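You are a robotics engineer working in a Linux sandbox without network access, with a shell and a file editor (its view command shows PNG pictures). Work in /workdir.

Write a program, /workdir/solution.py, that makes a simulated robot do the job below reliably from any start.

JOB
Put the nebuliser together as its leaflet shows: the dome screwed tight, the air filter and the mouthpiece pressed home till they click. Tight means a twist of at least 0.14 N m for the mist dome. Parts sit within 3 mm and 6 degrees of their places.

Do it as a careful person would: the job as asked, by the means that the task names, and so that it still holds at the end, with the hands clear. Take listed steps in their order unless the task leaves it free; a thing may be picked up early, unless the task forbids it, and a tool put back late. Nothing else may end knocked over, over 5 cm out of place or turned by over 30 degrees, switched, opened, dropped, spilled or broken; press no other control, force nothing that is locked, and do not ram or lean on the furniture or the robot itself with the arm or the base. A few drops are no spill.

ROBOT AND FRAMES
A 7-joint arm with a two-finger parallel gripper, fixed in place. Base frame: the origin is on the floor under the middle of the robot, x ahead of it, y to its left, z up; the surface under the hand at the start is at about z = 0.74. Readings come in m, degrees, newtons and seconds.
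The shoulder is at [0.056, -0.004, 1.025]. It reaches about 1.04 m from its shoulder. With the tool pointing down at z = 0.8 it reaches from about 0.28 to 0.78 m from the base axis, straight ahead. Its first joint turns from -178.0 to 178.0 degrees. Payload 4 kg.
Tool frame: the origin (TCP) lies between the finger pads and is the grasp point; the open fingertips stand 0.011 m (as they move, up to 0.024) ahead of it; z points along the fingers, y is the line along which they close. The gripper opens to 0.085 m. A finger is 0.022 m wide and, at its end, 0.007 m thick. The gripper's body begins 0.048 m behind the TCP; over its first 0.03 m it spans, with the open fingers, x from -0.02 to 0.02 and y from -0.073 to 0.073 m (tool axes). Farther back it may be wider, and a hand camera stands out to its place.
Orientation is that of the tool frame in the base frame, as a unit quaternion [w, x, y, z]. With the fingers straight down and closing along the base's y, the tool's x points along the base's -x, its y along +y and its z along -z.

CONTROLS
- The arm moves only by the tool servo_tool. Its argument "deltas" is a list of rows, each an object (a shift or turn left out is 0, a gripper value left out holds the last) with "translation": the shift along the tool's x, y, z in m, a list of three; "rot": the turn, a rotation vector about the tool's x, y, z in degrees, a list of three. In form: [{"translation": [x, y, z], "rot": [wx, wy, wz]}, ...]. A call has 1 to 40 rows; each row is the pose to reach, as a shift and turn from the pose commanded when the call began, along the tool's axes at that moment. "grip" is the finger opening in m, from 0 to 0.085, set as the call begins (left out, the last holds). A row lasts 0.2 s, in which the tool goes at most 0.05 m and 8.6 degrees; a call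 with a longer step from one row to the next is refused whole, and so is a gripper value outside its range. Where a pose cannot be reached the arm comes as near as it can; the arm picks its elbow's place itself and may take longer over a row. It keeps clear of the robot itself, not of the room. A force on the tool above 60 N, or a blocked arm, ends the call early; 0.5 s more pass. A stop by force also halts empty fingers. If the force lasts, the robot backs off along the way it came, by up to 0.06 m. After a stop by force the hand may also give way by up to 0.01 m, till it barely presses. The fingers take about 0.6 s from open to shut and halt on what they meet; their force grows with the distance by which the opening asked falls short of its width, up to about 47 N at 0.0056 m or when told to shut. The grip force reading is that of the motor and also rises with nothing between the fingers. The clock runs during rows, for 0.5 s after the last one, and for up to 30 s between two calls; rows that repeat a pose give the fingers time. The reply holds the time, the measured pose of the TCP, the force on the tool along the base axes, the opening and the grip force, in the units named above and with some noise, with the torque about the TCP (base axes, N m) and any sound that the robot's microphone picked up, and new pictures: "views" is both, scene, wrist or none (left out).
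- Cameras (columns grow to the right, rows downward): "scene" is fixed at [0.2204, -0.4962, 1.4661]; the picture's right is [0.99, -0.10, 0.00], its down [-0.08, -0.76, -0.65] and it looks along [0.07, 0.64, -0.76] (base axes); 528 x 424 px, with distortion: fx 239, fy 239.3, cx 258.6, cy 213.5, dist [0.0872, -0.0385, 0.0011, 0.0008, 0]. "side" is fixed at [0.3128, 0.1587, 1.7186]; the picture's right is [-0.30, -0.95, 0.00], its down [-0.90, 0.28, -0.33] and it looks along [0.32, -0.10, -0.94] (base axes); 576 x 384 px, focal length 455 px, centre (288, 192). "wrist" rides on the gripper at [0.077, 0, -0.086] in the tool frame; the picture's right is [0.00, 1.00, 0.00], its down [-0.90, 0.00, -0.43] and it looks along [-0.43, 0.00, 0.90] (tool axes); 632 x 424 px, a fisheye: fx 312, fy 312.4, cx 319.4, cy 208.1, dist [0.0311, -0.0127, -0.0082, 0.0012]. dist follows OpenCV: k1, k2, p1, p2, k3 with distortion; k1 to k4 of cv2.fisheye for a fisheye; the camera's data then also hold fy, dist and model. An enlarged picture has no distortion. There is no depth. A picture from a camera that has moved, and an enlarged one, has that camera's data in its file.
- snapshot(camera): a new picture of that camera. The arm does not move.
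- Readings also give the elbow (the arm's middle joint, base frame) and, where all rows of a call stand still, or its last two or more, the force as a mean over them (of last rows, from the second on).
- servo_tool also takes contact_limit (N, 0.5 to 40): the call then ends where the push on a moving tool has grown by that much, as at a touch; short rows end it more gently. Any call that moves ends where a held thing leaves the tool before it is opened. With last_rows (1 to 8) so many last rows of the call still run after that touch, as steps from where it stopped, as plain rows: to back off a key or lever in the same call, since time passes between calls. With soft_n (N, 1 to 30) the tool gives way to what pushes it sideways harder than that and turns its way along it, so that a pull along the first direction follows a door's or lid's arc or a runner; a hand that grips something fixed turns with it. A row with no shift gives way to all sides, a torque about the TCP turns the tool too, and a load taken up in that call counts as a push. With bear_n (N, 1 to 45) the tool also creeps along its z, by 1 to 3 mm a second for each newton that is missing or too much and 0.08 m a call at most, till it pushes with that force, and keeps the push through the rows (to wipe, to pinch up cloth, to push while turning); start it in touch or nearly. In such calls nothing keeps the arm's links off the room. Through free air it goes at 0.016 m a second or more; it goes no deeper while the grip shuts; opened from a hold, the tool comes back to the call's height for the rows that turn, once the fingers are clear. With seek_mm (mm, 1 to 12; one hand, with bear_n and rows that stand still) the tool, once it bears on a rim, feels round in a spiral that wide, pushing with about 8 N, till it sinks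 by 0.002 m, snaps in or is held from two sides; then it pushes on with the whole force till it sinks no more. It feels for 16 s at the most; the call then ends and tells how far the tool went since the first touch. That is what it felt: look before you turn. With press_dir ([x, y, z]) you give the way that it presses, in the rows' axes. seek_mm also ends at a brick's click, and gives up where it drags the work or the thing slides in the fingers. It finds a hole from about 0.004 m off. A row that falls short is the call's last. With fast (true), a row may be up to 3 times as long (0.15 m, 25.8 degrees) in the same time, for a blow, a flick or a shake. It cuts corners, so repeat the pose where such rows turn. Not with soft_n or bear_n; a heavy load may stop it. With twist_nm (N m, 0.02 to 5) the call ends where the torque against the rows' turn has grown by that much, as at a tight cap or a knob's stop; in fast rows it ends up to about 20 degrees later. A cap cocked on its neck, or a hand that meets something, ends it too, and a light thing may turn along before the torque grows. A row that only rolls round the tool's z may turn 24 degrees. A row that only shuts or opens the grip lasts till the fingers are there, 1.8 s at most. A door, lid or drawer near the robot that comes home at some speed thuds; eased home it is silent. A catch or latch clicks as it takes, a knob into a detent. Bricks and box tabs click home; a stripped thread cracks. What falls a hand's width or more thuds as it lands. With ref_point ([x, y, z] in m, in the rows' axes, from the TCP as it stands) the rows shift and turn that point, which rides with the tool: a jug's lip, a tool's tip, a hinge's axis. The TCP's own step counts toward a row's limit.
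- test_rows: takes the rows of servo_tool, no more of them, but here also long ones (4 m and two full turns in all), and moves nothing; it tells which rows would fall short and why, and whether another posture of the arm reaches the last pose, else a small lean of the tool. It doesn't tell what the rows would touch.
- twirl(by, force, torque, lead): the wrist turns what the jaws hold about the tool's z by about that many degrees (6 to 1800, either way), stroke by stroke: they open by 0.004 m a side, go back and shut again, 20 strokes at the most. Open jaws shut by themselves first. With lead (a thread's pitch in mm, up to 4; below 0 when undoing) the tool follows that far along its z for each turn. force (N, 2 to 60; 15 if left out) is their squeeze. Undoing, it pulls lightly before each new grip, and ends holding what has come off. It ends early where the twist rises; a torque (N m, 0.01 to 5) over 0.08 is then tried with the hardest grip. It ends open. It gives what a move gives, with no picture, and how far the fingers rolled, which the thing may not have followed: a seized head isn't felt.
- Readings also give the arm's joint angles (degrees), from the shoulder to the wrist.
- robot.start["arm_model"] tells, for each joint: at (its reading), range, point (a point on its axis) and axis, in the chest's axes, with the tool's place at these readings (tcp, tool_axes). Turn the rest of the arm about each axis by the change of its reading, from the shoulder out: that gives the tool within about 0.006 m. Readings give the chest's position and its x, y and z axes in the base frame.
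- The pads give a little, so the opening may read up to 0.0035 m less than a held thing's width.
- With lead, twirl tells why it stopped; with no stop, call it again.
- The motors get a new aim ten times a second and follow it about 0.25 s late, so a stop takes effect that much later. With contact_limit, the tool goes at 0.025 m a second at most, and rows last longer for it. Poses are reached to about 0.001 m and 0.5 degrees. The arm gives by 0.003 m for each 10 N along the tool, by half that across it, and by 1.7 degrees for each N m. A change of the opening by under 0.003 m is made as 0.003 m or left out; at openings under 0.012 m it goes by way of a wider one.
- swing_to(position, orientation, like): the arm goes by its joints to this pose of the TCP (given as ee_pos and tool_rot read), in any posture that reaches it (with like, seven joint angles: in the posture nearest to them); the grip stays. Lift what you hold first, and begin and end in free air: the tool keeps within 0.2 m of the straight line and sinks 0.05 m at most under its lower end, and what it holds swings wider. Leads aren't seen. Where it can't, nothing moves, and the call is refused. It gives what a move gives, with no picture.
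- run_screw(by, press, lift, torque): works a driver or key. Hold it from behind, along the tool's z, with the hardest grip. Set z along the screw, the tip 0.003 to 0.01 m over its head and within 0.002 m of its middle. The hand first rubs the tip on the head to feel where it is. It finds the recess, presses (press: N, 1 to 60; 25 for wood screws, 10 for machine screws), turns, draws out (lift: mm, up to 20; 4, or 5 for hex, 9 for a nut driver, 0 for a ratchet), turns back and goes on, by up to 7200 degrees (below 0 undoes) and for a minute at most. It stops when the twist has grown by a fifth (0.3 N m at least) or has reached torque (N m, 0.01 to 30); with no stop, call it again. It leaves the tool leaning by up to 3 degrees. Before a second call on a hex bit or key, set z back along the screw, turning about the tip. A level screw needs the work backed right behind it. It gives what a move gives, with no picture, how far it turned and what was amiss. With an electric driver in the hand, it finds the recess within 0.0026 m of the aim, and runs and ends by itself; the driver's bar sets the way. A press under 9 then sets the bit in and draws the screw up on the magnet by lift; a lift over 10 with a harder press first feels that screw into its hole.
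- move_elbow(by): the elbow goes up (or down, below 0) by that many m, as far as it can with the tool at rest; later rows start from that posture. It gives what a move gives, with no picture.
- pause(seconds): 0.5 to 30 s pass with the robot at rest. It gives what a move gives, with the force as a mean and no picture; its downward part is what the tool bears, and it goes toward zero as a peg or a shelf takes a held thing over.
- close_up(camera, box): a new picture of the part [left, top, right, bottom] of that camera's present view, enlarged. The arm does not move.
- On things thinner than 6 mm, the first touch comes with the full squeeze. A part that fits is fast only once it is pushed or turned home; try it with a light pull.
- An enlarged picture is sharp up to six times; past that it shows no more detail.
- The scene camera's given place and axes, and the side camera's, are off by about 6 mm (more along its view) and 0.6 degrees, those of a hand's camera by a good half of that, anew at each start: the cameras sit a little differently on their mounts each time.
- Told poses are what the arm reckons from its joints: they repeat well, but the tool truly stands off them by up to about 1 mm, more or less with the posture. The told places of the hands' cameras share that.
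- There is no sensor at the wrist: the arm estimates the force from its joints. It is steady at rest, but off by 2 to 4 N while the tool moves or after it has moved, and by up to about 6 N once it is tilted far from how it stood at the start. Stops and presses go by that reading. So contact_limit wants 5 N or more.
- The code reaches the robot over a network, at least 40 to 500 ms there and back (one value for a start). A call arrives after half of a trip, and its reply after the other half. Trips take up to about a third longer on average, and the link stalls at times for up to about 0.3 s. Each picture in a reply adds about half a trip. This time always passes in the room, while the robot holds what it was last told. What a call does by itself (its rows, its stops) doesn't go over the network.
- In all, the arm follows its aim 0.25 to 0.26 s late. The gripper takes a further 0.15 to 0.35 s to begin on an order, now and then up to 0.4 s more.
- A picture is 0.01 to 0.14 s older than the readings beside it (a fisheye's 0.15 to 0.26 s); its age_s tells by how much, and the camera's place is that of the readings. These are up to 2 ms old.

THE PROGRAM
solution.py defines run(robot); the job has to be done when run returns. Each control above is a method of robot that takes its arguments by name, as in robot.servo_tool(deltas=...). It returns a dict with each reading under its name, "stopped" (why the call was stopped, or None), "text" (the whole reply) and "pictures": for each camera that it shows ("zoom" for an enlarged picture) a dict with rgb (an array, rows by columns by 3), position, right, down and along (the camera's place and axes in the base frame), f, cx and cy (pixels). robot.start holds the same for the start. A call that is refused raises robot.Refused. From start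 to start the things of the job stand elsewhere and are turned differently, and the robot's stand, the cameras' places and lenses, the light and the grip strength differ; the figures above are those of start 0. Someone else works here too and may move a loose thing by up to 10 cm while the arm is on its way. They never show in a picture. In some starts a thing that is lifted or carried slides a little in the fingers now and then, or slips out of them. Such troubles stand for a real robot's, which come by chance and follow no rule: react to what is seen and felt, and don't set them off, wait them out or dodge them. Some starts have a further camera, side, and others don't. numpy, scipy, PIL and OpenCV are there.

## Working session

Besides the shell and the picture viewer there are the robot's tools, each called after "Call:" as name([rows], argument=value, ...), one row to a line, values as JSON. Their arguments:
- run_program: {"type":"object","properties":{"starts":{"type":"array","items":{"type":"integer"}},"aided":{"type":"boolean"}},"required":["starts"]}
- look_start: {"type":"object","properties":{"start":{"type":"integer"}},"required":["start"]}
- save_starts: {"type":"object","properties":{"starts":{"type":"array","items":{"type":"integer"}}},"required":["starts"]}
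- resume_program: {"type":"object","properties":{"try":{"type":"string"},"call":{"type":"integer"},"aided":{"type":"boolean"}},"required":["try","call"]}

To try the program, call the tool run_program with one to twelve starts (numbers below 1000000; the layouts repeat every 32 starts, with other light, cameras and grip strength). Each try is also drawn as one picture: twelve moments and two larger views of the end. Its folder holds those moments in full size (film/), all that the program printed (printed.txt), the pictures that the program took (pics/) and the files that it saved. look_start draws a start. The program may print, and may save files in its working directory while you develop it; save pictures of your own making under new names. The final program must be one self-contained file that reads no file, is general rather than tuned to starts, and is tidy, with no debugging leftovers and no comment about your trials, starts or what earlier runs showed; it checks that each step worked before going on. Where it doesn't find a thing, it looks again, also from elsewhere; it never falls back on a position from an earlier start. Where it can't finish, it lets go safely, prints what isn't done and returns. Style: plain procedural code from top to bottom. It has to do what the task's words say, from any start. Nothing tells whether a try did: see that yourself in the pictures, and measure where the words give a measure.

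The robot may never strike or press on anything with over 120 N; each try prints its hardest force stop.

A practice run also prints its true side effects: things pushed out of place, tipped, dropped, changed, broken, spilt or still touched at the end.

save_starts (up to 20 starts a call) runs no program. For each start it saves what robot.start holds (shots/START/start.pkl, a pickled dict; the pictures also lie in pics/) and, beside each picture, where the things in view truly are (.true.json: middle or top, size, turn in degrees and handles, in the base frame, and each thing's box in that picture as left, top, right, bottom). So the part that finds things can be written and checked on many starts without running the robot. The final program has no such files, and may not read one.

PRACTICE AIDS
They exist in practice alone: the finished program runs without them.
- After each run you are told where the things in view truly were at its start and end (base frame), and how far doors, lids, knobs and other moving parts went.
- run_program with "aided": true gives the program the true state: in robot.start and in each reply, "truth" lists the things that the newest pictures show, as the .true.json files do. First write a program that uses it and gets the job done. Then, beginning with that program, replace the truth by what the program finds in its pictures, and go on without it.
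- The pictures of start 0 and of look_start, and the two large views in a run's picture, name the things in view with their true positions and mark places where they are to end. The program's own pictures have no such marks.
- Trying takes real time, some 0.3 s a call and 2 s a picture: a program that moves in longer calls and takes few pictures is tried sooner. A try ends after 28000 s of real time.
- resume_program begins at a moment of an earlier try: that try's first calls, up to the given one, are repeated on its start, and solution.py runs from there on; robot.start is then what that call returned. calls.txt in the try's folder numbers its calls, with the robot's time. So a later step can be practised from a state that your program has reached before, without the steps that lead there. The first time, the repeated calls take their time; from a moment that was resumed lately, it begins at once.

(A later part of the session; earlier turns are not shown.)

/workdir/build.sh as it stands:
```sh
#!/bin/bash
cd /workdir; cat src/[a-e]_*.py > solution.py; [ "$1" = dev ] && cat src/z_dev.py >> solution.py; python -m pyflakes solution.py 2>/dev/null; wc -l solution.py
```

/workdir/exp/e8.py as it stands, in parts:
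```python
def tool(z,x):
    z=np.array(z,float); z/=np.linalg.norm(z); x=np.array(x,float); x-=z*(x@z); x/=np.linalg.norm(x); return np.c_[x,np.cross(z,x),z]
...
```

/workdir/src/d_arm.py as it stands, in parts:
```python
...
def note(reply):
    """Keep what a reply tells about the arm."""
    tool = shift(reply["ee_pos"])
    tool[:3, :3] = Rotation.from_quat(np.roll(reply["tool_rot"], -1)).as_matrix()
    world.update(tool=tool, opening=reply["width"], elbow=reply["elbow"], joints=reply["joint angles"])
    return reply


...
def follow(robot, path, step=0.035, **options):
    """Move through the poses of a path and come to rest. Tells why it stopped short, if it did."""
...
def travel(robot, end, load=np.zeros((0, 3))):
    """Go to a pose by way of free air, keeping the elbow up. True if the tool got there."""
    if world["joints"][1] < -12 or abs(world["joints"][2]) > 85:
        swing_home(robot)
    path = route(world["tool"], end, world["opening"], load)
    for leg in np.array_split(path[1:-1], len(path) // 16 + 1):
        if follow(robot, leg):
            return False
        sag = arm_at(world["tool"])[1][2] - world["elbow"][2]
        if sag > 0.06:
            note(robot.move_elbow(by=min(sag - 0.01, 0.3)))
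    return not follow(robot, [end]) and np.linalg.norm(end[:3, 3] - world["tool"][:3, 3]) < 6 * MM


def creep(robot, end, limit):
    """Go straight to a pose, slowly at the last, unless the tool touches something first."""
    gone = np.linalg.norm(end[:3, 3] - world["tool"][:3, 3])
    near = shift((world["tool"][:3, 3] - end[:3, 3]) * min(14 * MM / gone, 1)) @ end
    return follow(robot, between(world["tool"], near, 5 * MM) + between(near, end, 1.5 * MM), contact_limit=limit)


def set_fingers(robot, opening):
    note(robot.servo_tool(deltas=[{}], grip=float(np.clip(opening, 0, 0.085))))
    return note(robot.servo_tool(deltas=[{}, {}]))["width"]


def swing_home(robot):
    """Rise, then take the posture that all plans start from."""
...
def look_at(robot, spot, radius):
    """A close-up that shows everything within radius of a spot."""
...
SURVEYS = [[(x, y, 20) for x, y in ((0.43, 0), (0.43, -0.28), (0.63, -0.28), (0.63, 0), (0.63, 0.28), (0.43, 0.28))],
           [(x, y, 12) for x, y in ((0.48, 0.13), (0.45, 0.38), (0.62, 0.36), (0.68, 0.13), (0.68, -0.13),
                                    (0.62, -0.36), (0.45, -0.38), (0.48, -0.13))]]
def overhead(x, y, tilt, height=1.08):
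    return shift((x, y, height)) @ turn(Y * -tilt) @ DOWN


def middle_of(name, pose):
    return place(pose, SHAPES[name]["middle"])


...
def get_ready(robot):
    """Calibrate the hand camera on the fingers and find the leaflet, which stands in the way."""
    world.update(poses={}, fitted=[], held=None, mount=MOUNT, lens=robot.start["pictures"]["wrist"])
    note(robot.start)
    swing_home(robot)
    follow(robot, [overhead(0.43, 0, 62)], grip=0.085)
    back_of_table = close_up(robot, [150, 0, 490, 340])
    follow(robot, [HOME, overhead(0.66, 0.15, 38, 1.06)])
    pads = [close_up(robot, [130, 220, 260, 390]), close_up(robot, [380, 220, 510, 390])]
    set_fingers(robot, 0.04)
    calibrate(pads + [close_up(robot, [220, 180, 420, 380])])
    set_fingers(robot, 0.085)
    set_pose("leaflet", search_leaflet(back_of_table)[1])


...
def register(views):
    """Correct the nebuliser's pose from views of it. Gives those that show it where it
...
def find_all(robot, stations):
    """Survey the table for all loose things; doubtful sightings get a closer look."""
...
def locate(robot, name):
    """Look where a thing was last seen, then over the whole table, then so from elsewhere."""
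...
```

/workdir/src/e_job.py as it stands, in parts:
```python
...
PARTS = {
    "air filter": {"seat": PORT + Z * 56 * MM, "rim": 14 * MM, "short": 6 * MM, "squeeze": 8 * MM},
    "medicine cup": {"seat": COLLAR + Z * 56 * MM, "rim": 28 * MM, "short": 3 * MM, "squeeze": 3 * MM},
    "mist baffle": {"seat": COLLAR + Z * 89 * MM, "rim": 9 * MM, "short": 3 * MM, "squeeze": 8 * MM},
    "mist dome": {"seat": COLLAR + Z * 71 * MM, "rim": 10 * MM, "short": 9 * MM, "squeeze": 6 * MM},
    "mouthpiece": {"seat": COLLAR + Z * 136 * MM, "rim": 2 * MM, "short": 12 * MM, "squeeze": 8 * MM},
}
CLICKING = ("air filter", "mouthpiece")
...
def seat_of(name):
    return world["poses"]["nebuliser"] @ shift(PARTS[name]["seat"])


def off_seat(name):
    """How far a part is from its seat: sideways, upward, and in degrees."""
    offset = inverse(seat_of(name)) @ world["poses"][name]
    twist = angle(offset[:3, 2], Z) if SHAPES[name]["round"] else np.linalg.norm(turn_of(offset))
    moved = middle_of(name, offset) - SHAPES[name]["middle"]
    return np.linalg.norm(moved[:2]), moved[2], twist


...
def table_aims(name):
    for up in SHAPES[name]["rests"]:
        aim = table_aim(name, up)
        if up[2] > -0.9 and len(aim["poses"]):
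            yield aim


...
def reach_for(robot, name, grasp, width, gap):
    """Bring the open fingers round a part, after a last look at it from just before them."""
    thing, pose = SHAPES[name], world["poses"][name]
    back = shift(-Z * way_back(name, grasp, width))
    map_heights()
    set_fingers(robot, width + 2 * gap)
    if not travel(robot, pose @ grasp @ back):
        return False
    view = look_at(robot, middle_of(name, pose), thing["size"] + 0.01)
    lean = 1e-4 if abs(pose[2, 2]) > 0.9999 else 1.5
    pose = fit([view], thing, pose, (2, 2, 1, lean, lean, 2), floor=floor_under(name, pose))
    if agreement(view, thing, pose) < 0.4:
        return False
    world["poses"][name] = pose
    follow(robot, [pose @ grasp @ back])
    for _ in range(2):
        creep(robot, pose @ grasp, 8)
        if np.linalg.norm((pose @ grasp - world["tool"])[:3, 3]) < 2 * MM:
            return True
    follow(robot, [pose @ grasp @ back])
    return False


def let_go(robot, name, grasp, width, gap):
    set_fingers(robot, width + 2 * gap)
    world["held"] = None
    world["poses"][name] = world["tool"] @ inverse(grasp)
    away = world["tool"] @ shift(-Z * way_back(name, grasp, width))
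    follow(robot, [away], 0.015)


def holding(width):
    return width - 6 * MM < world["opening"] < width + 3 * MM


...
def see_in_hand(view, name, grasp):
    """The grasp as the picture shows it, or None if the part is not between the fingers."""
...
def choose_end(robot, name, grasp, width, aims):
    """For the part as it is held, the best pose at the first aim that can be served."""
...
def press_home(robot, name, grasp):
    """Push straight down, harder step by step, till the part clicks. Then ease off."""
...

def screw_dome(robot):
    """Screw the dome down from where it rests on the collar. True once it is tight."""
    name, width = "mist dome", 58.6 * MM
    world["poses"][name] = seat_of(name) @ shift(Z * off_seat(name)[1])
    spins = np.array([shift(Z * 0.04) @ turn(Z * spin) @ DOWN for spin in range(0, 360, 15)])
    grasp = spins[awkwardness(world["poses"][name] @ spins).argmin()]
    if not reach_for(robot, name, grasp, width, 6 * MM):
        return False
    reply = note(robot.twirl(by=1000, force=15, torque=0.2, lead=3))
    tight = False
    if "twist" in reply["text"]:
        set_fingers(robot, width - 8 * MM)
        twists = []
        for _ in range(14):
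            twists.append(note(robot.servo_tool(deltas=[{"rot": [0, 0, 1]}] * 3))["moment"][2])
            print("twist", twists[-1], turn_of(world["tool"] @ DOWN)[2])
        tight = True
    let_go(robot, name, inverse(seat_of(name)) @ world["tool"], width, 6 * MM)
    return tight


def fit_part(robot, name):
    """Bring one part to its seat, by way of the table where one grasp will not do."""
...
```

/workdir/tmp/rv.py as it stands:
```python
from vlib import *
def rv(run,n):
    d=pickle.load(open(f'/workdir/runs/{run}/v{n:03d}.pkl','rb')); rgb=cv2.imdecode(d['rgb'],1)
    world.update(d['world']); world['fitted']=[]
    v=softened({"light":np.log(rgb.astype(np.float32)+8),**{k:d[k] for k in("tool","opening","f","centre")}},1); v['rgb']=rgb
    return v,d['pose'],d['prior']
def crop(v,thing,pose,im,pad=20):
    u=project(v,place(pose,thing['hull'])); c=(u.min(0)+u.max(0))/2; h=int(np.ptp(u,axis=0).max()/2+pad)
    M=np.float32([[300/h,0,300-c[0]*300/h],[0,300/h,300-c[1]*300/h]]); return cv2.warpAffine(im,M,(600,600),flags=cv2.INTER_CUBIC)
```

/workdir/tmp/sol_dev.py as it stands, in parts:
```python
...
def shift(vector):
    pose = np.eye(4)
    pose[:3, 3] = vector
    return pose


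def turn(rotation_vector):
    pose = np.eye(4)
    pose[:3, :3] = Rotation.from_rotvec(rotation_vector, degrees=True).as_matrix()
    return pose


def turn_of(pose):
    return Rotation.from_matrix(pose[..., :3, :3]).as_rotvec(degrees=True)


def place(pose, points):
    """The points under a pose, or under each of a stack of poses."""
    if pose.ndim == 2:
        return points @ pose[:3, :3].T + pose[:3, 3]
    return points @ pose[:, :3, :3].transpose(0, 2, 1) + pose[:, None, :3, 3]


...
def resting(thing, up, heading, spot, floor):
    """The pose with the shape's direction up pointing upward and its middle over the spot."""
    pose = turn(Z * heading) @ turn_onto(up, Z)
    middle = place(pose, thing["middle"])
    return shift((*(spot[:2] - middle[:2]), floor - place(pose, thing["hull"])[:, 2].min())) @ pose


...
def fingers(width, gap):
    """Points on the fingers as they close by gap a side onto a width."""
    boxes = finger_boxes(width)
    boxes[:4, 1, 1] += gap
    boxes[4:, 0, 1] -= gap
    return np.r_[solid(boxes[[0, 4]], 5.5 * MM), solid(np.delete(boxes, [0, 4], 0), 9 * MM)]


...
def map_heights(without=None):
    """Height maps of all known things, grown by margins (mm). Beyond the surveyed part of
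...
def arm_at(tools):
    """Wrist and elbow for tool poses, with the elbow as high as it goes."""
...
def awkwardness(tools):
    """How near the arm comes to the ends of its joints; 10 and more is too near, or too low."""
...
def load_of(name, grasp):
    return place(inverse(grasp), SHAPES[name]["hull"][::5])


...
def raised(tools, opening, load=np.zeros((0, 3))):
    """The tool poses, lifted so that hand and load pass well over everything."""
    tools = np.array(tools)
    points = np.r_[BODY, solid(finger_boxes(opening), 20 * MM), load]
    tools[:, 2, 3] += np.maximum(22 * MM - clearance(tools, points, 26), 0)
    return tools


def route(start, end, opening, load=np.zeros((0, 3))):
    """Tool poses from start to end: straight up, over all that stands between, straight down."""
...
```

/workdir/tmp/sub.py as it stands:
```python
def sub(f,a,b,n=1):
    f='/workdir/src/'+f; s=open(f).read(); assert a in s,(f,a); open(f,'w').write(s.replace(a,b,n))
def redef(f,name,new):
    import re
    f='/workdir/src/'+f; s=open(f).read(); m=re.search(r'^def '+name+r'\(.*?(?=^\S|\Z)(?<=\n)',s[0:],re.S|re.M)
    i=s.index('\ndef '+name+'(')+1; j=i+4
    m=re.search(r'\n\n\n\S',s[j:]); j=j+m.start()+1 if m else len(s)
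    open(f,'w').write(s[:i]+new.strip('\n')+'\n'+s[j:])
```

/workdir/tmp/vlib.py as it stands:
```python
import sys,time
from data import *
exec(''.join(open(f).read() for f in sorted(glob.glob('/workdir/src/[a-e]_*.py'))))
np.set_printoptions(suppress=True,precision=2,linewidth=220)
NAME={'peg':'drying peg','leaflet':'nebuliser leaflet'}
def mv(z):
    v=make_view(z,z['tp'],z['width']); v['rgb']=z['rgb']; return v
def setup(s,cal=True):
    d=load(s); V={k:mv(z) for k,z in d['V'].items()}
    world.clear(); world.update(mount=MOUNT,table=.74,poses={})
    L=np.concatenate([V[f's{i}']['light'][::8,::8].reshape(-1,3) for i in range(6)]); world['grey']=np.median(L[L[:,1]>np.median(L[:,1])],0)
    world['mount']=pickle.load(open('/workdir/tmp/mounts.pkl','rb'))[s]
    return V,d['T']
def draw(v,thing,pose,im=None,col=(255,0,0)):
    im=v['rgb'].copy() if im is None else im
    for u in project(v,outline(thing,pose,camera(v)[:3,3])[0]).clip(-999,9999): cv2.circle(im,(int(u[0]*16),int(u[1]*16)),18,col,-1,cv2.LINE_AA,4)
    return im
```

```bash
cd /workdir/tmp
python - <<'E'
from sub import *
sub('e_job.py','"short": 12 * MM','"short": 14.5 * MM')
sub('d_arm.py','overhead(0.43, 0, 62)','overhead(0.43, 0, 57)')
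sub('d_arm.py','''    return not follow(robot, [end]) and np.linalg.norm(end[:3, 3] - world["tool"][:3, 3]) < 6 * MM
''','''    return reached(robot, end, lambda: follow(robot, [end], 0.01, contact_limit=12))
''')
redef('d_arm.py','travel','''
def distance_to(tool):
    return np.linalg.norm(tool[:3, 3] - world["tool"][:3, 3])


def travel(robot, end, load=np.zeros((0, 3))):
    """Go to a pose by way of free air, keeping the elbow up. True if the tool got there."""
    if world["joints"][1] < -12 or abs(world["joints"][2]) > 85:
        swing_home(robot)
    path = route(world["tool"], end, world["opening"], load)
    for leg in np.array_split(path[1:-1], len(path) // 16 + 1):
        if follow(robot, leg):
            return False
        sag = arm_at(world["tool"])[1][2] - world["elbow"][2]
        if sag > 0.06:
            note(robot.move_elbow(by=min(sag - 0.01, 0.3)))
    if distance_to(end) > 2 * MM:
        follow(robot, [end], 0.01, contact_limit=12)
    return distance_to(end) < 6 * MM
''')
sub('d_arm.py','''    gone = np.linalg.norm(end[:3, 3] - world["tool"][:3, 3])
    near = shift((world["tool"][:3, 3] - end[:3, 3]) * min(14 * MM / gone, 1)) @ end''','''    near = shift((world["tool"] - end)[:3, 3] * 14 * MM / max(distance_to(end), 14 * MM)) @ end''')
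sub('e_job.py','''np.linalg.norm((pose @ grasp - world["tool"])[:3, 3]) < 2 * MM''','''distance_to(pose @ grasp) < 2 * MM''')
redef('e_job.py','deliver','''
def lower(robot, tool, short):
    """Lower the held part to this pose of the tool. False if it touches down so much too soon."""
    follow(robot, [shift(Z * (world["tool"] - tool)[2, 3]) @ tool])
    for _ in range(2):
        creep(robot, shift(-Z * 2 * MM) @ tool, 6)
        if world["tool"][2, 3] < tool[2, 3] + short:
            return True
    return False


def put_down(robot):
    """Lower what is held till it touches something, and let go."""
    name, grasp, width, gap, _ = world["held"]
    height = place(world["tool"], np.r_[load_of(name, grasp), fingers(width, 0)])[:, 2].min() - TABLE
    lower(robot, shift(-Z * height) @ world["tool"], 3 * MM)
    let_go(robot, name, grasp, width, gap)


def deliver(robot, aims_of):
    """Carry the held part to the first aim that can be served, put it there and let go.
    True if it clicked home."""
    name, grasp, width, gap, origin = world["held"]
    for attempt in range(8):
        map_heights()
        choice = choose_end(robot, name, grasp, width, aims_of(name) if attempt < 5 else table_aims(name))
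        end, gap, home = choice or (origin, gap, False)
        load = load_of(name, grasp)
        arrived = travel(robot, raised([end @ grasp], width, load)[0], load)
        if not holding(width):
            break
        if not arrived:
            continue
        spot = (middle_of(name, end) + middle_of(name, world["tool"] @ inverse(grasp))) / 2
        view = look_at(robot, spot, 0.09 if home else 0.06)
        seen = see_in_hand(view, name, grasp)
        if seen is None:
            aims_of = table_aims
            if home:
                continue
            break
        slid = np.linalg.norm(turn_of(inverse(grasp) @ seen)) > 5 or np.abs(seen - grasp)[:3, 3].max() > 5 * MM
        grasp = seen
        world["held"] = (name, grasp, width, gap, origin)
        if slid:
            continue
        if home:
            on_nebuliser = inverse(world["poses"]["nebuliser"]) @ end
            world["poses"][name] = view["tool"] @ inverse(grasp)
            registered = register([view])
            del world["poses"][name]
            if not registered:
                aims_of = aims_of if locate(robot, "nebuliser") else table_aims
                continue
            end = view["tool"] @ inverse(registered[0]["tool"]) @ world["poses"]["nebuliser"] @ on_nebuliser
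        if lower(robot, end @ grasp, PARTS[name]["short"] if home else 3 * MM) and holding(width):
            clicked = home and name in CLICKING and press_home(robot, name, grasp)
            let_go(robot, name, grasp, width, gap)
            return clicked
        follow(robot, [shift(Z * 0.03) @ world["tool"]], 0.01)
    if holding(width):
        put_down(robot)
    else:
        world["held"] = None
        world["poses"][name] = resting(SHAPES[name], Z, 0, world["tool"][:3, 3], TABLE)
    return False
''')
redef('e_job.py','screw_dome','''
def roll(robot):
    """Turn the tool clockwise by a degree and give the twist that the wrist reads."""
    return note(robot.servo_tool(deltas=[{"rot": [0, 0, 1]}] * 3))["moment"][2]


def screw_dome(robot):
    """Screw the dome down from where it rests on the collar. True once it is tight, which
    shows in the twist at the wrist, or in the heavy nebuliser turning along."""
    name, width = "mist dome", 58.6 * MM
    before = world["poses"]["nebuliser"]
    world["poses"][name] = seat_of(name) @ shift(Z * off_seat(name)[1])
    spins = np.array([shift(Z * 0.04) @ turn(Z * spin) @ DOWN for spin in range(0, 360, 15)])
    grasp = spins[awkwardness(world["poses"][name] @ spins).argmin()]
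    if not reach_for(robot, name, grasp, width, 6 * MM):
        return False
    note(robot.twirl(by=1000, force=15, torque=0.2, lead=3))
    idle = max([roll(robot) for _ in range(4)])
    set_fingers(robot, width - 8 * MM)
    twists = []
    while len(twists) < 13 and sum(twist > 0.25 for twist in twists[-2:]) < 2:
        twists.append(roll(robot) - idle)
    print("twists", idle, np.round(twists, 2).tolist())
    let_go(robot, name, inverse(seat_of(name)) @ world["tool"], width, 6 * MM)
    turned = locate(robot, "nebuliser") and turn_of(inverse(before) @ world["poses"]["nebuliser"])[2] < -3
    world["poses"][name] = seat_of(name)
    return min(twists[-2:]) > 0.25 or turned
''')
redef('e_job.py','run','''
def assemble(robot):
    get_ready(robot)
    find_all(robot, SURVEYS[0])
    if locate(robot, "nebuliser"):
        for name in PARTS:
            if not fit_part(robot, name):
                break
            world["fitted"].append(name)
    swing_home(robot)


def run(robot):
    try:
        assemble(robot)
    except robot.Refused as refusal:
        print("The robot refused a move:", refusal)
        if world["held"]:
            put_down(robot)
    missing = [name for name in PARTS if name not in world["fitted"]]
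    print("Not done: " + ", ".join(missing) if missing else "The nebuliser is assembled.")
''')
E
cd ..; ./build.sh dev
```

```text
1474 solution.py
```

Call:
run_program(starts=[0,1,3,4,5,6,7,8,9,10,11,12])

```text
start 0: the program ran to its end; ended at 1344 s after 626 calls; force stops 0; side effects: none; picture: runs/025_start0/film.png
truly, at the start (base frame, m): nebuliser middle [0.716, -0.053, 0.781], turned 94.0 degrees; medicine cup middle [0.678, 0.336, 0.76], turned 165.0 degrees; mist baffle middle [0.766, 0.23, 0.754], turned -80.0 degrees; air filter middle [0.6, 0.28, 0.754], turned -18.0 degrees; mist dome middle [0.542, 0.062, 0.769], turned 134.0 degrees; mouthpiece middle [0.623, -0.236, 0.752], turned 157.0 degrees; drying peg middle [0.565, -0.18, 0.752], turned -90.0 degrees
truly, at the end (base frame, m): nebuliser middle [0.716, -0.054, 0.781], turned 93.0 degrees; medicine cup middle [0.714, -0.093, 0.816], turned 123.0 degrees; mist baffle middle [0.714, -0.093, 0.843], turned -122.0 degrees; air filter middle [0.687, 0.003, 0.81], turned -144.0 degrees; mist dome middle [0.713, -0.094, 0.852], turned -14.0 degrees; mouthpiece middle [0.808, -0.101, 0.752], turned 63.0 degrees; drying peg middle [0.565, -0.18, 0.752], turned -90.0 degrees
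4, 59, -22, 66, 24] None []
      ! 599 servo_tool [0.725, -0.0927, 0.9356] F [-0.1, 0.9, 12.7] w 0.0227 q [1, 47, 24, 59, -22, 66, 24] None []
      ! 600 servo_tool [0.7251, -0.0927, 0.9355] F [-1.1, 1.2, 16.2] w 0.0227 q [1, 47, 24, 59, -22, 66, 24] None []
      ! 601 servo_tool [0.7251, -0.0927, 0.9353] F [-1.8, 1.1, 18.6] w 0.0227 q [1, 47, 24, 59, -22, 66, 24] None []
      ! 602 servo_tool [0.7251, -0.0927, 0.9347] F [-2.8, 1.3, 22.1] w 0.0227 q [1, 47, 23, 59, -22, 66, 24] None []
      ! 603 servo_tool [0.7256, -0.0926, 0.9342] F [-3.7, 1.3, 24.7] w 0.0227 q [1, 47, 23, 59, -22, 66, 24] None []
      ! 604 servo_tool [0.726, -0.0926, 0.9338] F [-3.1, 1.6, 26.1] w 0.0227 q [1, 47, 23, 60, -22, 65, 24] None []
      ! 605 servo_tool [0.7265, -0.0925, 0.9332] F [-3.9, 1.5, 29.6] w 0.0227 q [1, 47, 23, 60, -22, 64, 24] None []
      ! 606 servo_tool [0.7267, -0.0925, 0.933] F [-4.6, 1.6, 31.9] w 0.0227 q [1, 47, 23, 60, -23, 64, 24] None []
      ! 607 servo_tool [0.727, -0.0925, 0.9327] F [-5.6, 1.7, 35.1] w 0.0227 q [1, 47, 23, 60, -23, 64, 24] None []
      ! 608 servo_tool [0.7272, -0.0926, 0.9324] F [-5.0, 1.9, 38.3] w 0.0227 q [1, 47, 23, 61, -23, 63, 24] None []
      ! 609 servo_tool [0.7273, -0.0926, 0.9323] F [-8.0, 2.1, 42.1] w 0.0227 q [1, 46, 23, 61, -23, 63, 24] None []
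      ! 610 servo_tool [0.7273, -0.0926, 0.9322] F [-9.4, 2.4, 44.3] w 0.0227 q [1, 46, 23, 61, -23, 63, 25] None []
      ! 611 servo_tool [0.7274, -0.0927, 0.9321] F [-11.3, 2.8, 47.7] w 0.0227 q [1, 46, 23, 62, -23, 62, 25] None []
      ! 612 servo_tool [0.7272, -0.0926, 0.932] F [-4.0, 1.3, 3.3] w 0.0227 q [1, 46, 22, 63, -23, 61, 25] stopped in row 4: the arm was blocked; the commanded pose is now the m []
      ! 614 servo_tool [0.7272, -0.0927, 0.932] F [-5.5, 1.6, 10.1] w 0.0227 q [1, 46, 22, 63, -23, 61, 25] None []
    < press_home False 0s
    ! 616 servo_tool [0.7288, -0.0926, 0.9748] F [-0.4, 0.5, 1.5] w 0.0403 q [1, 44, 23, 57, -21, 68, 23] None ['heard: thud']
  < deliver False 1s
  > inspect mouthpiece
    search 0.48
  < inspect True 3s
  seen mouthpiece 0.48 pic 92 <[ 799.7 -115.5  773.8] z[-0.95, -0.23, -0.19] x[-0.02, -0.6, 0.8]> mid [ 771.9 -129.8  762.5]
  > off_seat mouthpiece
  < off_seat (0.0631,-0.1455,139.8125) 0s
  > choose_move mouthpiece
  < choose_move None 2s
< fit_part False 81s
> swing_home
  ! 626 swing_to [0.4303, 0.0001, 1.0798] F [1.0, -1.1, 2.6] w 0.0403 q [1, -6, 1, 109, 0, 57, 0] None []
< swing_home None 0s
Not done: mouthpiece

start 1: the program ran to its end; ended at 810 s after 390 calls; force stops 0; side effects: none; picture: runs/025_start1/film.png
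truly, at the start (base frame, m): nebuliser middle [0.645, -0.11, 0.781], turned -90.0 degrees; medicine cup middle [0.727, 0.157, 0.76], turned -65.0 degrees; mist baffle middle [0.564, 0.33, 0.754], turned -63.0 degrees; air filter middle [0.531, -0.048, 0.754], turned -124.0 degrees; mist dome middle [0.698, -0.276, 0.769], turned 121.0 degrees; mouthpiece middle [0.731, -0.135, 0.752], turned 146.0 degrees; drying peg middle [0.565, -0.28, 0.752], turned -90.0 degrees
truly, at the end (base frame, m): nebuliser middle [0.645, -0.11, 0.781], turned -90.0 degrees; medicine cup middle [0.651, -0.07, 0.816], turned -109.0 degrees; mist baffle middle [0.652, -0.07, 0.843], turned -108.0 degrees; air filter middle [0.671, -0.168, 0.81], turned -169.0 degrees; mist dome middle [0.65, -0.07, 0.852], turned -80.0 degrees; mouthpiece middle [0.644, -0.07, 0.907], turned -91.0 degrees
 w 0.0256 q [52, 74, 29, 68, 28, 71, -128] stopped in row 14: the force on the tool changed by as much as was ask []
  < deliver False 1s
  > inspect mouthpiece
    search 0.82
  < inspect True 5s
  seen mouthpiece 0.82 pic 55 <[598.6 101.1 740.3] z[0.0, -0.0, 1.0] x[0.24, -0.97, -0.0]> mid [590.   98.9 772.3]
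  > off_seat mouthpiece
  < off_seat (0.1763,-0.1357,14.4469) 0s
  > choose_move mouthpiece
  < choose_move (<[  0.  -13.5  55.8] z[-0.0, 0.03, -1.0] x[0.0, 1.0, 0.03]>,0.0246,0.0080) 1s
  > pick_up mouthpiece
    > reach_for mouthpiece
      reach_for agree 0.94 pic 56 <[598.  101.  740.1] z[0.0, -0.0, 1.0] x[0.25, -0.97, -0.0]>
      ! 362 servo_tool [0.5844, 0.0974, 0.7958] F [3.4, 1.2, -0.6] w 0.0416 q [1, 46, -16, 89, 16, 45, -9] None []
    < reach_for True 0s
    ! 365 servo_tool [0.5848, 0.0973, 0.8116] F [1.9, 0.0, 0.8] w 0.0229 q [1, 45, -16, 88, 16, 47, -8] None []
  < pick_up held 0s
  > deliver
    > choose_end mouthpiece
    < choose_end (<[650.6 -69.6 876. ] z[0.0, 0.0, 1.0] x[-0.01, -1.0, 0.0]>,0.0080,True) 0s
    > see_in_hand mouthpiece
    < see_in_hand <[  0.  -13.5  55.3] z[0.0, 0.01, -1.0] x[0.0, 1.0, 0.01]> 1s
    hand agree 0.75 pic 57 moved [ 0.7 -0.  -0.5] [ 0.   1.5 -0.1]
    ! 370 servo_tool [0.6367, -0.0705, 0.944] F [2.7, 1.3, 3.8] w 0.0229 q [-15, 42, -15, 65, 10, 74, 0] stopped in row 10: the force on the tool changed by as much as was ask []
    > press_home mouthpiece
      ! 371 pause [0.6367, -0.0705, 0.944] F [2.9, 1.1, 3.7] w 0.0229 q [-15, 42, -15, 65, 10, 74, 0] None []
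      ! 375 servo_tool [0.6365, -0.0704, 0.9372] F [-1.7, -0.1, 12.3] w 0.0229 q [-15, 42, -15, 66, 10, 73, 0] None []
      ! 376 servo_tool [0.6365, -0.0703, 0.9368] F [-2.8, 0.0, 15.1] w 0.0229 q [-15, 42, -15, 66, 10, 72, 0] None []
      ! 377 servo_tool [0.6364, -0.0701, 0.9364] F [-3.9, 0.0, 18.5] w 0.0229 q [-15, 42, -15, 66, 10, 72, 0] None []
      ! 378 servo_tool [0.6363, -0.0702, 0.9314] F [-3.6, -0.5, 15.4] w 0.0229 q [-15, 43, -15, 66, 10, 72, 0] None ['heard: snap']
    < press_home True 0s
  < deliver True 1s
  > inspect mouthpiece
    search 0.17
  < inspect True 7s
  seen mouthpiece 0.87 pic 59 <[650.3 -69.9 876.9] z[0.01, -0.01, 1.0] x[-0.02, -1.0, -0.01]> mid [641.7 -69.9 909. ]
  > off_seat mouthpiece
  < off_seat (0.0003,0.0010,0.8155) 0s
< fit_part True 34s
> swing_home
  ! 390 swing_to [0.43, 0.0001, 1.0799] F [3.3, 0.2, 0.3] w 0.0407 q [-3, -6, -2, 109, 0, 57, 1] None []
< swing_home None 0s
The nebuliser is assembled.

start 3: the program ran to its end; ended at 836 s after 381 calls; force stops 0; side effects: none; picture: runs/025_start3/film.png
truly, at the start (base frame, m): nebuliser middle [0.637, -0.067, 0.781], turned -44.0 degrees; medicine cup middle [0.626, 0.224, 0.76], turned -74.0 degrees; mist baffle middle [0.716, 0.127, 0.754], turned -30.0 degrees; air filter middle [0.639, 0.106, 0.754], turned -18.0 degrees; mist dome middle [0.682, -0.338, 0.769], turned -53.0 degrees; mouthpiece middle [0.687, -0.3, 0.752], turned -114.0 degrees; drying peg middle [0.565, -0.28, 0.752], turned -90.0 degrees
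truly, at the end (base frame, m): nebuliser middle [0.636, -0.066, 0.781], turned -45.0 degrees; medicine cup middle [0.612, -0.034, 0.816], turned -118.0 degrees; mist baffle middle [0.613, -0.034, 0.843], turned -60.0 degrees; air filter middle [0.696, -0.088, 0.81], turned -43.0 degrees; mist dome middle [0.611, -0.034, 0.852], turned 26.0 degrees; mouthpiece middle [0.607, -0.039, 0.907], turned -45.0 degrees
9) 0s
  > choose_move mouthpiece
  < choose_move (<[  0.  -12.6  55.8] z[-0.0, -0.05, -1.0] x[0.0, 1.0, -0.05]>,0.0246,0.0080) 1s
  > pick_up mouthpiece
    > reach_for mouthpiece
      reach_for agree 0.93 pic 53 <[587.8 154.  740. ] z[0.0, -0.0, 1.0] x[0.49, -0.87, -0.0]>
      ! 350 servo_tool [0.577, 0.1481, 0.7954] F [-3.0, 0.6, -1.0] w 0.0426 q [3, 51, -25, 81, 24, 56, -5] None []
    < reach_for True 0s
    ! 353 servo_tool [0.5768, 0.1479, 0.8116] F [-1.5, 0.5, 0.4] w 0.0228 q [2, 50, -25, 81, 23, 58, -4] None []
  < pick_up held 0s
  > deliver
    > choose_end mouthpiece
    < choose_end (<[610.3 -35.  876. ] z[0.0, 0.0, 1.0] x[0.71, -0.71, 0.0]>,0.0080,True) 0s
    > see_in_hand mouthpiece
    < see_in_hand <[  0.  -12.   55.9] z[-0.0, -0.06, -1.0] x[0.0, 1.0, -0.06]> 1s
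    hand agree 0.71 pic 54 moved [-0.4 -0.   0.2] [-0.1  0.5 -0.1]
    ! 359 servo_tool [0.6032, -0.0429, 0.9435] F [-1.9, 1.6, 2.2] w 0.0228 q [-20, 42, -33, 70, 24, 77, 32] stopped in row 11: the force on the tool changed by as much as was ask []
    > press_home mouthpiece
      ! 360 pause [0.6032, -0.0429, 0.9435] F [-2.0, 1.5, 2.4] w 0.0228 q [-20, 42, -33, 70, 24, 77, 32] None []
      ! 362 servo_tool [0.6029, -0.043, 0.9425] F [-3.7, 1.5, 10.0] w 0.0228 q [-20, 42, -33, 70, 24, 77, 32] None []
      ! 364 servo_tool [0.6029, -0.0431, 0.9373] F [-4.1, 1.0, 12.3] w 0.0228 q [-20, 43, -32, 70, 24, 76, 32] None []
      ! 365 servo_tool [0.6028, -0.0431, 0.937] F [-5.6, 0.7, 16.9] w 0.0228 q [-20, 43, -32, 71, 24, 76, 32] None []
      ! 366 servo_tool [0.6027, -0.043, 0.9365] F [-6.8, 0.8, 21.3] w 0.0228 q [-20, 43, -32, 71, 24, 76, 32] None []
      ! 367 servo_tool [0.6027, -0.043, 0.9361] F [-7.9, 0.6, 24.8] w 0.0228 q [-20, 43, -32, 71, 24, 75, 32] None []
      ! 368 servo_tool [0.6029, -0.0433, 0.9353] F [-8.9, 0.3, 28.8] w 0.0228 q [-20, 43, -32, 71, 24, 75, 32] None []
      ! 369 servo_tool [0.6027, -0.0432, 0.9292] F [-8.0, 1.9, 23.8] w 0.0228 q [-20, 43, -32, 72, 24, 74, 32] None ['heard: snap']
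    < press_home True 0s
  < deliver True 1s
  > inspect mouthpiece
    search 0.37
  < inspect True 6s
  seen mouthpiece 0.80 pic 56 <[610.8 -34.4 876.5] z[0.01, -0.0, 1.0] x[0.7, -0.71, -0.01]> mid [604.6 -40.7 908.5]
  > off_seat mouthpiece
  < off_seat (0.0003,0.0005,0.6566) 0s
< fit_part True 40s
> swing_home
  ! 381 swing_to [0.4297, -0.0002, 1.0801] F [-1.8, 1.7, -0.4] w 0.0407 q [-4, -6, -3, 109, -1, 57, 1] None []
< swing_home None 0s
The nebuliser is assembled.

start 4: the program ran to its end; ended at 1145 s after 533 calls; force stops 0; side effects: none; picture: runs/025_start4/film.png
truly, at the start (base frame, m): nebuliser middle [0.586, -0.004, 0.781], turned 92.0 degrees; medicine cup middle [0.711, 0.134, 0.76], turned 126.0 degrees; mist baffle middle [0.593, 0.312, 0.754], turned -66.0 degrees; air filter middle [0.74, 0.014, 0.754], turned 105.0 degrees; mist dome middle [0.718, -0.216, 0.769], turned -12.0 degrees; mouthpiece middle [0.498, 0.103, 0.752], turned -112.0 degrees
truly, at the end (base frame, m): nebuliser middle [0.586, -0.004, 0.781], turned 92.0 degrees; medicine cup middle [0.582, -0.045, 0.816], turned 83.0 degrees; mist baffle middle [0.583, -0.044, 0.843], turned -107.0 degrees; air filter middle [0.558, 0.053, 0.81], turned 111.0 degrees; mist dome middle [0.582, -0.045, 0.852], turned 6.0 degrees; mouthpiece middle [0.589, -0.044, 0.907], turned 91.0 degrees; drying peg middle [0.515, -0.18, 0.752], turned -90.0 degrees
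,0.0246,0.0080) 1s
  > pick_up mouthpiece
    > reach_for mouthpiece
      ! 498 servo_tool [0.6673, -0.2155, 0.8458] F [-0.5, 0.9, 1.0] w 0.0415 q [-1, 54, 37, 67, -30, 61, -9] None []
      reach_for agree 0.89 pic 76 <[ 664.3 -212.8  740. ] z[0.0, 0.0, 1.0] x[0.72, 0.7, -0.0]>
      ! 501 servo_tool [0.6726, -0.2212, 0.7953] F [-1.8, 0.9, 0.5] w 0.0415 q [-2, 58, 36, 68, -33, 56, -7] None []
    < reach_for True 0s
    ! 504 servo_tool [0.673, -0.2207, 0.8113] F [-1.0, -0.9, 0.3] w 0.0228 q [-2, 57, 37, 67, -32, 58, -8] None []
  < pick_up held 0s
  > deliver
    > choose_end mouthpiece
    < choose_end (<[580.7 -42.7 876. ] z[0.0, 0.0, 1.0] x[-0.03, 1.0, 0.0]>,0.0080,True) 0s
    > see_in_hand mouthpiece
    < see_in_hand <[ -0.2 -12.1  55.3] z[0.0, -0.14, -0.99] x[-0.0, -0.99, 0.14]> 1s
    hand agree 0.82 pic 77 moved [-0.2 -0.1 -0.5] [-0.1  0.  -0.1]
    ! 510 servo_tool [0.593, -0.0442, 0.9424] F [-0.6, 0.1, 2.7] w 0.0228 q [12, 32, 28, 87, -19, 58, 22] stopped in row 11: the force on the tool changed by as much as was ask []
    > press_home mouthpiece
      ! 511 pause [0.593, -0.0442, 0.9425] F [-0.5, 0.2, 2.8] w 0.0228 q [12, 32, 28, 87, -19, 58, 22] None []
      ! 515 servo_tool [0.5935, -0.0442, 0.936] F [-2.5, -0.9, 12.0] w 0.0228 q [12, 32, 27, 88, -20, 57, 23] None []
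      ! 516 servo_tool [0.5938, -0.0441, 0.9355] F [-2.1, -0.4, 15.3] w 0.0228 q [12, 32, 27, 88, -20, 57, 23] None []
      ! 517 servo_tool [0.5956, -0.0442, 0.9342] F [-2.5, 0.0, 17.9] w 0.0228 q [12, 32, 27, 88, -20, 56, 23] None []
      ! 518 servo_tool [0.5962, -0.0441, 0.9327] F [-1.8, -0.5, 20.0] w 0.0228 q [12, 32, 27, 88, -20, 56, 23] None []
      ! 519 servo_tool [0.5967, -0.0441, 0.9318] F [-1.9, 0.1, 23.6] w 0.0228 q [11, 32, 27, 88, -20, 55, 23] None []
      ! 520 servo_tool [0.5969, -0.0439, 0.9304] F [-0.3, 0.0, 24.8] w 0.0228 q [11, 32, 27, 89, -20, 55, 23] None []
      ! 521 servo_tool [0.595, -0.0438, 0.9234] F [-1.2, 0.5, 19.6] w 0.0228 q [11, 32, 27, 89, -20, 54, 23] None ['heard: snap']
    < press_home True 0s
  < deliver True 1s
  > inspect mouthpiece
    search 0.27
  < inspect True 6s
  seen mouthpiece 0.91 pic 79 <[580.7 -43.3 877. ] z[0.02, -0.01, 1.0] x[-0.04, 1.0, 0.01]> mid [590.4 -43.2 908.8]
  > off_seat mouthpiece
  < off_seat (0.0011,0.0008,1.5131) 0s
< fit_part True 31s
> swing_home
  ! 533 swing_to [0.4294, 0.0004, 1.0798] F [0.5, -0.3, 1.0] w 0.0408 q [0, -6, 1, 109, 0, 56, 0] None []
< swing_home None 0s
The nebuliser is assembled.

start 5: the program ran to its end; ended at 883 s after 439 calls; force stops 0; side effects: none; picture: runs/025_start5/film.png
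truly, at the start (base frame, m): nebuliser middle [0.536, -0.036, 0.781], turned 161.0 degrees; medicine cup middle [0.565, 0.135, 0.76], turned 30.0 degrees; mist baffle middle [0.564, 0.295, 0.754], turned -1.0 degrees; air filter middle [0.649, 0.274, 0.754], turned 150.0 degrees; mist dome middle [0.645, -0.287, 0.769], turned -24.0 degrees; mouthpiece middle [0.66, -0.228, 0.752], turned -99.0 degrees; drying peg middle [0.465, -0.23, 0.752], turned -90.0 degrees
truly, at the end (base frame, m): nebuliser middle [0.536, -0.036, 0.781], turned 159.0 degrees; medicine cup middle [0.571, -0.055, 0.816], turned 9.0 degrees; mist baffle middle [0.572, -0.055, 0.843], turned -28.0 degrees; air filter middle [0.473, -0.039, 0.81], turned 66.0 degrees; mist dome middle [0.571, -0.055, 0.852], turned -87.0 degrees; mouthpiece middle [0.574, -0.049, 0.907], turned 159.0 degrees; drying peg middle [0.465, -0.23, 0.752], turned -90.0 degrees; nebuliser leaflet middle [0.792, 0.007, 0.873], turned -90.0 degrees
 mouthpiece
  < off_seat (0.3406,-0.1357,12.7803) 0s
  > choose_move mouthpiece
  < choose_move (<[  0.  -13.5  55.8] z[-0.0, 0.03, -1.0] x[-0.0, -1.0, -0.03]>,0.0246,0.0080) 1s
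  > pick_up mouthpiece
    > reach_for mouthpiece
      reach_for agree 0.90 pic 62 <[452.4 265.5 740. ] z[-0.0, 0.0, 1.0] x[-0.83, 0.56, -0.0]>
      ! 407 servo_tool [0.4604, 0.2766, 0.7956] F [-0.8, 0.5, -0.6] w 0.0405 q [39, 42, 6, 95, -4, 44, 25] None []
    < reach_for True 0s
    ! 410 servo_tool [0.4607, 0.2763, 0.8113] F [0.6, 0.6, -2.7] w 0.0228 q [39, 41, 6, 95, -4, 47, 24] None []
  < pick_up held 0s
  > deliver
    > choose_end mouthpiece
    < choose_end (<[570.6 -54.8 876. ] z[0.0, 0.0, 1.0] x[-0.93, 0.36, 0.0]>,0.0080,True) 0s
    > see_in_hand mouthpiece
    < see_in_hand <[ -0.1 -13.6  55.3] z[-0.0, 0.04, -1.0] x[0.0, -1.0, -0.04]> 1s
    hand agree 0.87 pic 63 moved [-0.1 -0.1 -0.4] [0.2 0.2 0. ]
    ! 416 servo_tool [0.5765, -0.0433, 0.9435] F [0.0, 0.6, 2.6] w 0.0228 q [0, 34, 6, 79, -1, 68, 74] stopped in row 10: the force on the tool changed by as much as was ask []
    > press_home mouthpiece
      ! 417 pause [0.5765, -0.0433, 0.9435] F [0.2, 0.8, 2.4] w 0.0228 q [0, 34, 6, 79, -2, 68, 74] None []
      ! 419 servo_tool [0.5761, -0.0432, 0.9417] F [-0.4, 1.6, 9.4] w 0.0228 q [0, 34, 6, 80, -1, 68, 74] None []
      ! 421 servo_tool [0.5765, -0.0432, 0.9371] F [-1.1, 1.8, 11.0] w 0.0228 q [0, 34, 6, 80, -1, 67, 74] None []
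      ! 422 servo_tool [0.5765, -0.0431, 0.9367] F [-2.0, 1.6, 15.6] w 0.0228 q [0, 34, 6, 80, -1, 67, 74] None []
      ! 423 servo_tool [0.5765, -0.0433, 0.9361] F [-2.2, 2.1, 18.8] w 0.0228 q [0, 34, 6, 80, -1, 67, 74] None []
      ! 424 servo_tool [0.5764, -0.0431, 0.9354] F [-3.1, 2.4, 22.9] w 0.0228 q [0, 34, 6, 80, -1, 67, 74] None []
      ! 425 servo_tool [0.5771, -0.0428, 0.9346] F [-3.9, 2.6, 26.2] w 0.0228 q [0, 34, 6, 80, -1, 66, 74] None []
      ! 426 servo_tool [0.5761, -0.0434, 0.9296] F [-4.0, 2.5, 24.6] w 0.0228 q [0, 34, 6, 81, -1, 65, 74] None ['heard: snap']
    < press_home True 0s
  < deliver True 1s
  > inspect mouthpiece
    search 0.26
  < inspect True 5s
  seen mouthpiece 0.90 pic 65 <[570.6 -55.1 877.4] z[0.01, -0.0, 1.0] x[-0.93, 0.36, 0.01]> mid [574.1 -46.8 909.4]
  > off_seat mouthpiece
  < off_seat (0.0002,0.0014,0.4611) 0s
< fit_part True 33s
> swing_home
  ! 439 swing_to [0.4296, -0.0, 1.08] F [-0.2, 1.3, 0.4] w 0.0412 q [0, -6, 0, 109, 0, 57, 0] None []
< swing_home None 0s
The nebuliser is assembled.

start 6: the program ran to its end; ended at 816 s after 407 calls; force stops 0; side effects: none; picture: runs/025_start6/film.png
truly, at the start (base frame, m): nebuliser middle [0.681, -0.043, 0.781], turned -100.0 degrees; medicine cup middle [0.535, 0.094, 0.76], turned -133.0 degrees; mist baffle middle [0.631, 0.297, 0.754], turned 4.0 degrees; air filter middle [0.615, 0.123, 0.754], turned 53.0 degrees; mist dome middle [0.673, -0.228, 0.769], turned 11.0 degrees; mouthpiece middle [0.618, -0.29, 0.752], turned 105.0 degrees; yellow lead middle [0.592, 0.467, 0.743]
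truly, at the end (base frame, m): nebuliser middle [0.68, -0.043, 0.781], turned -104.0 degrees; medicine cup middle [0.695, -0.005, 0.816], turned -133.0 degrees; mist baffle middle [0.694, -0.005, 0.843], turned -24.0 degrees; air filter middle [0.692, -0.105, 0.81], turned 40.0 degrees; mist dome middle [0.695, -0.005, 0.852], turned 113.0 degrees; mouthpiece middle [0.688, -0.003, 0.907], turned -104.0 degrees; drying peg middle [0.565, -0.23, 0.752], turned -90.0 degrees
 -2.4] w 0.0403 q [27, 41, 18, 87, -16, 47, 11] None []
      reach_for agree 0.94 pic 52 <[619.7 161.8 740.1] z[0.0, -0.0, 1.0] x[0.25, -0.97, -0.0]>
      ! 375 servo_tool [0.6059, 0.1584, 0.7946] F [0.2, 1.1, -2.3] w 0.0403 q [25, 46, 16, 88, -17, 41, 12] None []
    < reach_for True 0s
    ! 378 servo_tool [0.606, 0.1584, 0.8105] F [-0.8, -0.1, -1.0] w 0.0227 q [26, 45, 16, 87, -17, 43, 11] None []
  < pick_up held 0s
  > deliver
    > choose_end mouthpiece
    < choose_end (<[694.1  -4.2 875.6] z[-0.0, -0.0, 1.0] x[-0.23, -0.97, -0.0]>,0.0080,True) 0s
    > see_in_hand mouthpiece
    < see_in_hand <[ -0.  -13.6  55.1] z[0.0, 0.11, -0.99] x[0.0, 0.99, 0.11]> 1s
    hand agree 0.72 pic 53 moved [-0.3 -0.   0.8] [ 0.1  0.8 -0.1]
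    ! 383 servo_tool [0.681, -0.0013, 0.943] F [-1.1, -0.5, -0.1] w 0.0227 q [13, 44, 26, 64, -18, 70, -3] stopped in row 11: the force on the tool changed by as much as was ask []
    > press_home mouthpiece
      ! 384 pause [0.681, -0.0013, 0.943] F [-0.5, -0.6, 0.2] w 0.0227 q [13, 44, 26, 64, -18, 70, -3] None []
      ! 387 servo_tool [0.6811, -0.0017, 0.9409] F [-3.1, -0.4, 9.3] w 0.0227 q [13, 44, 26, 64, -18, 69, -3] None []
      ! 389 servo_tool [0.6809, -0.0014, 0.9361] F [-4.3, -0.6, 11.3] w 0.0227 q [13, 44, 26, 65, -18, 68, -2] None []
      ! 390 servo_tool [0.6809, -0.0013, 0.936] F [-6.5, -1.1, 15.4] w 0.0227 q [13, 44, 26, 65, -18, 68, -3] None []
      ! 391 servo_tool [0.6809, -0.0013, 0.9356] F [-8.1, -1.2, 19.2] w 0.0227 q [13, 44, 26, 65, -18, 68, -3] None []
      ! 392 servo_tool [0.6808, -0.0013, 0.9351] F [-8.9, -1.2, 21.8] w 0.0227 q [13, 44, 26, 65, -18, 68, -3] None []
      ! 393 servo_tool [0.6808, -0.0013, 0.9347] F [-10.1, -1.0, 25.7] w 0.0227 q [13, 44, 26, 65, -18, 68, -3] None []
      ! 394 servo_tool [0.681, -0.0013, 0.9344] F [-10.5, -1.2, 28.2] w 0.0227 q [13, 44, 26, 66, -18, 68, -2] None []
      ! 395 servo_tool [0.6807, -0.0013, 0.9296] F [-9.6, 0.5, 26.8] w 0.0227 q [13, 44, 26, 66, -18, 66, -2] None ['heard: snap']
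    < press_home True 0s
  < deliver True 1s
  > inspect mouthpiece
    search 0.16
  < inspect True 5s
  seen mouthpiece 0.84 pic 55 <[694.4  -5.  877.2] z[0.01, -0.0, 1.0] x[-0.24, -0.97, -0.0]> mid [686.   -3.  909.3]
  > off_seat mouthpiece
  < off_seat (0.0003,0.0013,0.7646) 0s
< fit_part True 53s
> swing_home
  ! 407 swing_to [0.4302, 0.0002, 1.0797] F [-0.1, -0.9, -2.9] w 0.0409 q [-2, -6, -1, 109, 0, 57, 1] None []
< swing_home None 0s
The nebuliser is assembled.

start 7: the program ran to its end; ended at 1289 s after 587 calls; force stops 0; side effects: none; picture: runs/025_start7/film.png
truly, at the start (base frame, m): nebuliser middle [0.565, -0.095, 0.781], turned 85.0 degrees; medicine cup middle [0.524, 0.313, 0.76], turned 166.0 degrees; mist baffle middle [0.677, 0.107, 0.754], turned 15.0 degrees; air filter middle [0.458, -0.197, 0.754], turned -72.0 degrees; mist dome middle [0.717, -0.021, 0.769], turned -30.0 degrees; mouthpiece middle [0.546, -0.394, 0.752], turned -101.0 degrees; drying peg middle [0.515, -0.28, 0.752], turned -90.0 degrees
truly, at the end (base frame, m): nebuliser middle [0.564, -0.095, 0.781], turned 84.0 degrees; medicine cup middle [0.555, -0.135, 0.816], turned 114.0 degrees; mist baffle middle [0.555, -0.135, 0.843], turned -36.0 degrees; air filter middle [0.544, -0.035, 0.81], turned 25.0 degrees; mist dome middle [0.555, -0.135, 0.852], turned 108.0 degrees; mouthpiece middle [0.562, -0.135, 0.907], turned 84.0 degrees; drying peg middle [0.515, -0.28, 0.752], turned -90.0 degrees
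03] F [-1.6, 0.1, 45.0] w 0.0224 q [-1, 30, 23, 94, -19, 48, 26] None []
      ! 488 servo_tool [0.5725, -0.1358, 0.9068] F [0.5, -0.7, 32.2] w 0.0243 q [-1, 31, 22, 95, -19, 47, 27] None ['heard: snap']
    < press_home True 0s
  < deliver True 1s
  > inspect mouthpiece
    search 0.24
  < inspect False 6s
  seen mouthpiece 0.11 pic 74 <[ 559.2 -134.9  849.1] z[-0.0, 0.0, 1.0] x[0.09, 1.0, -0.0]> mid [ 568.  -135.6  881.2]
  > find_all
    > swing_home
      ! 500 swing_to [0.4293, 0.0007, 1.0798] F [1.0, -0.7, -0.5] w 0.0406 q [2, -6, 2, 109, 0, 56, 0] None []
    < swing_home None 0s
    > inspect mouthpiece
      search 0.26
    < inspect False 6s
    seen mouthpiece 0.07 pic 76 <[ 425.8 -410.1  752.8] z[-0.99, 0.01, 0.11] x[-0.11, -0.11, -0.99]> mid [ 393.9 -400.9  755.5]
    > inspect mouthpiece
      search 0.30
    < inspect False 6s
    seen mouthpiece 0.00 pic 78 <[ 425.8 -410.1  752.8] z[-0.99, 0.01, 0.11] x[-0.11, -0.11, -0.99]> mid [ 393.9 -400.9  755.5]
    > inspect mouthpiece
      search 0.25
    < inspect False 5s
    seen mouthpiece 0.00 pic 80 <[ 425.8 -410.1  752.8] z[-0.99, 0.01, 0.11] x[-0.11, -0.11, -0.99]> mid [ 393.9 -400.9  755.5]
  < find_all None 41s
  > inspect mouthpiece
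    search 0.23
  < inspect False 6s
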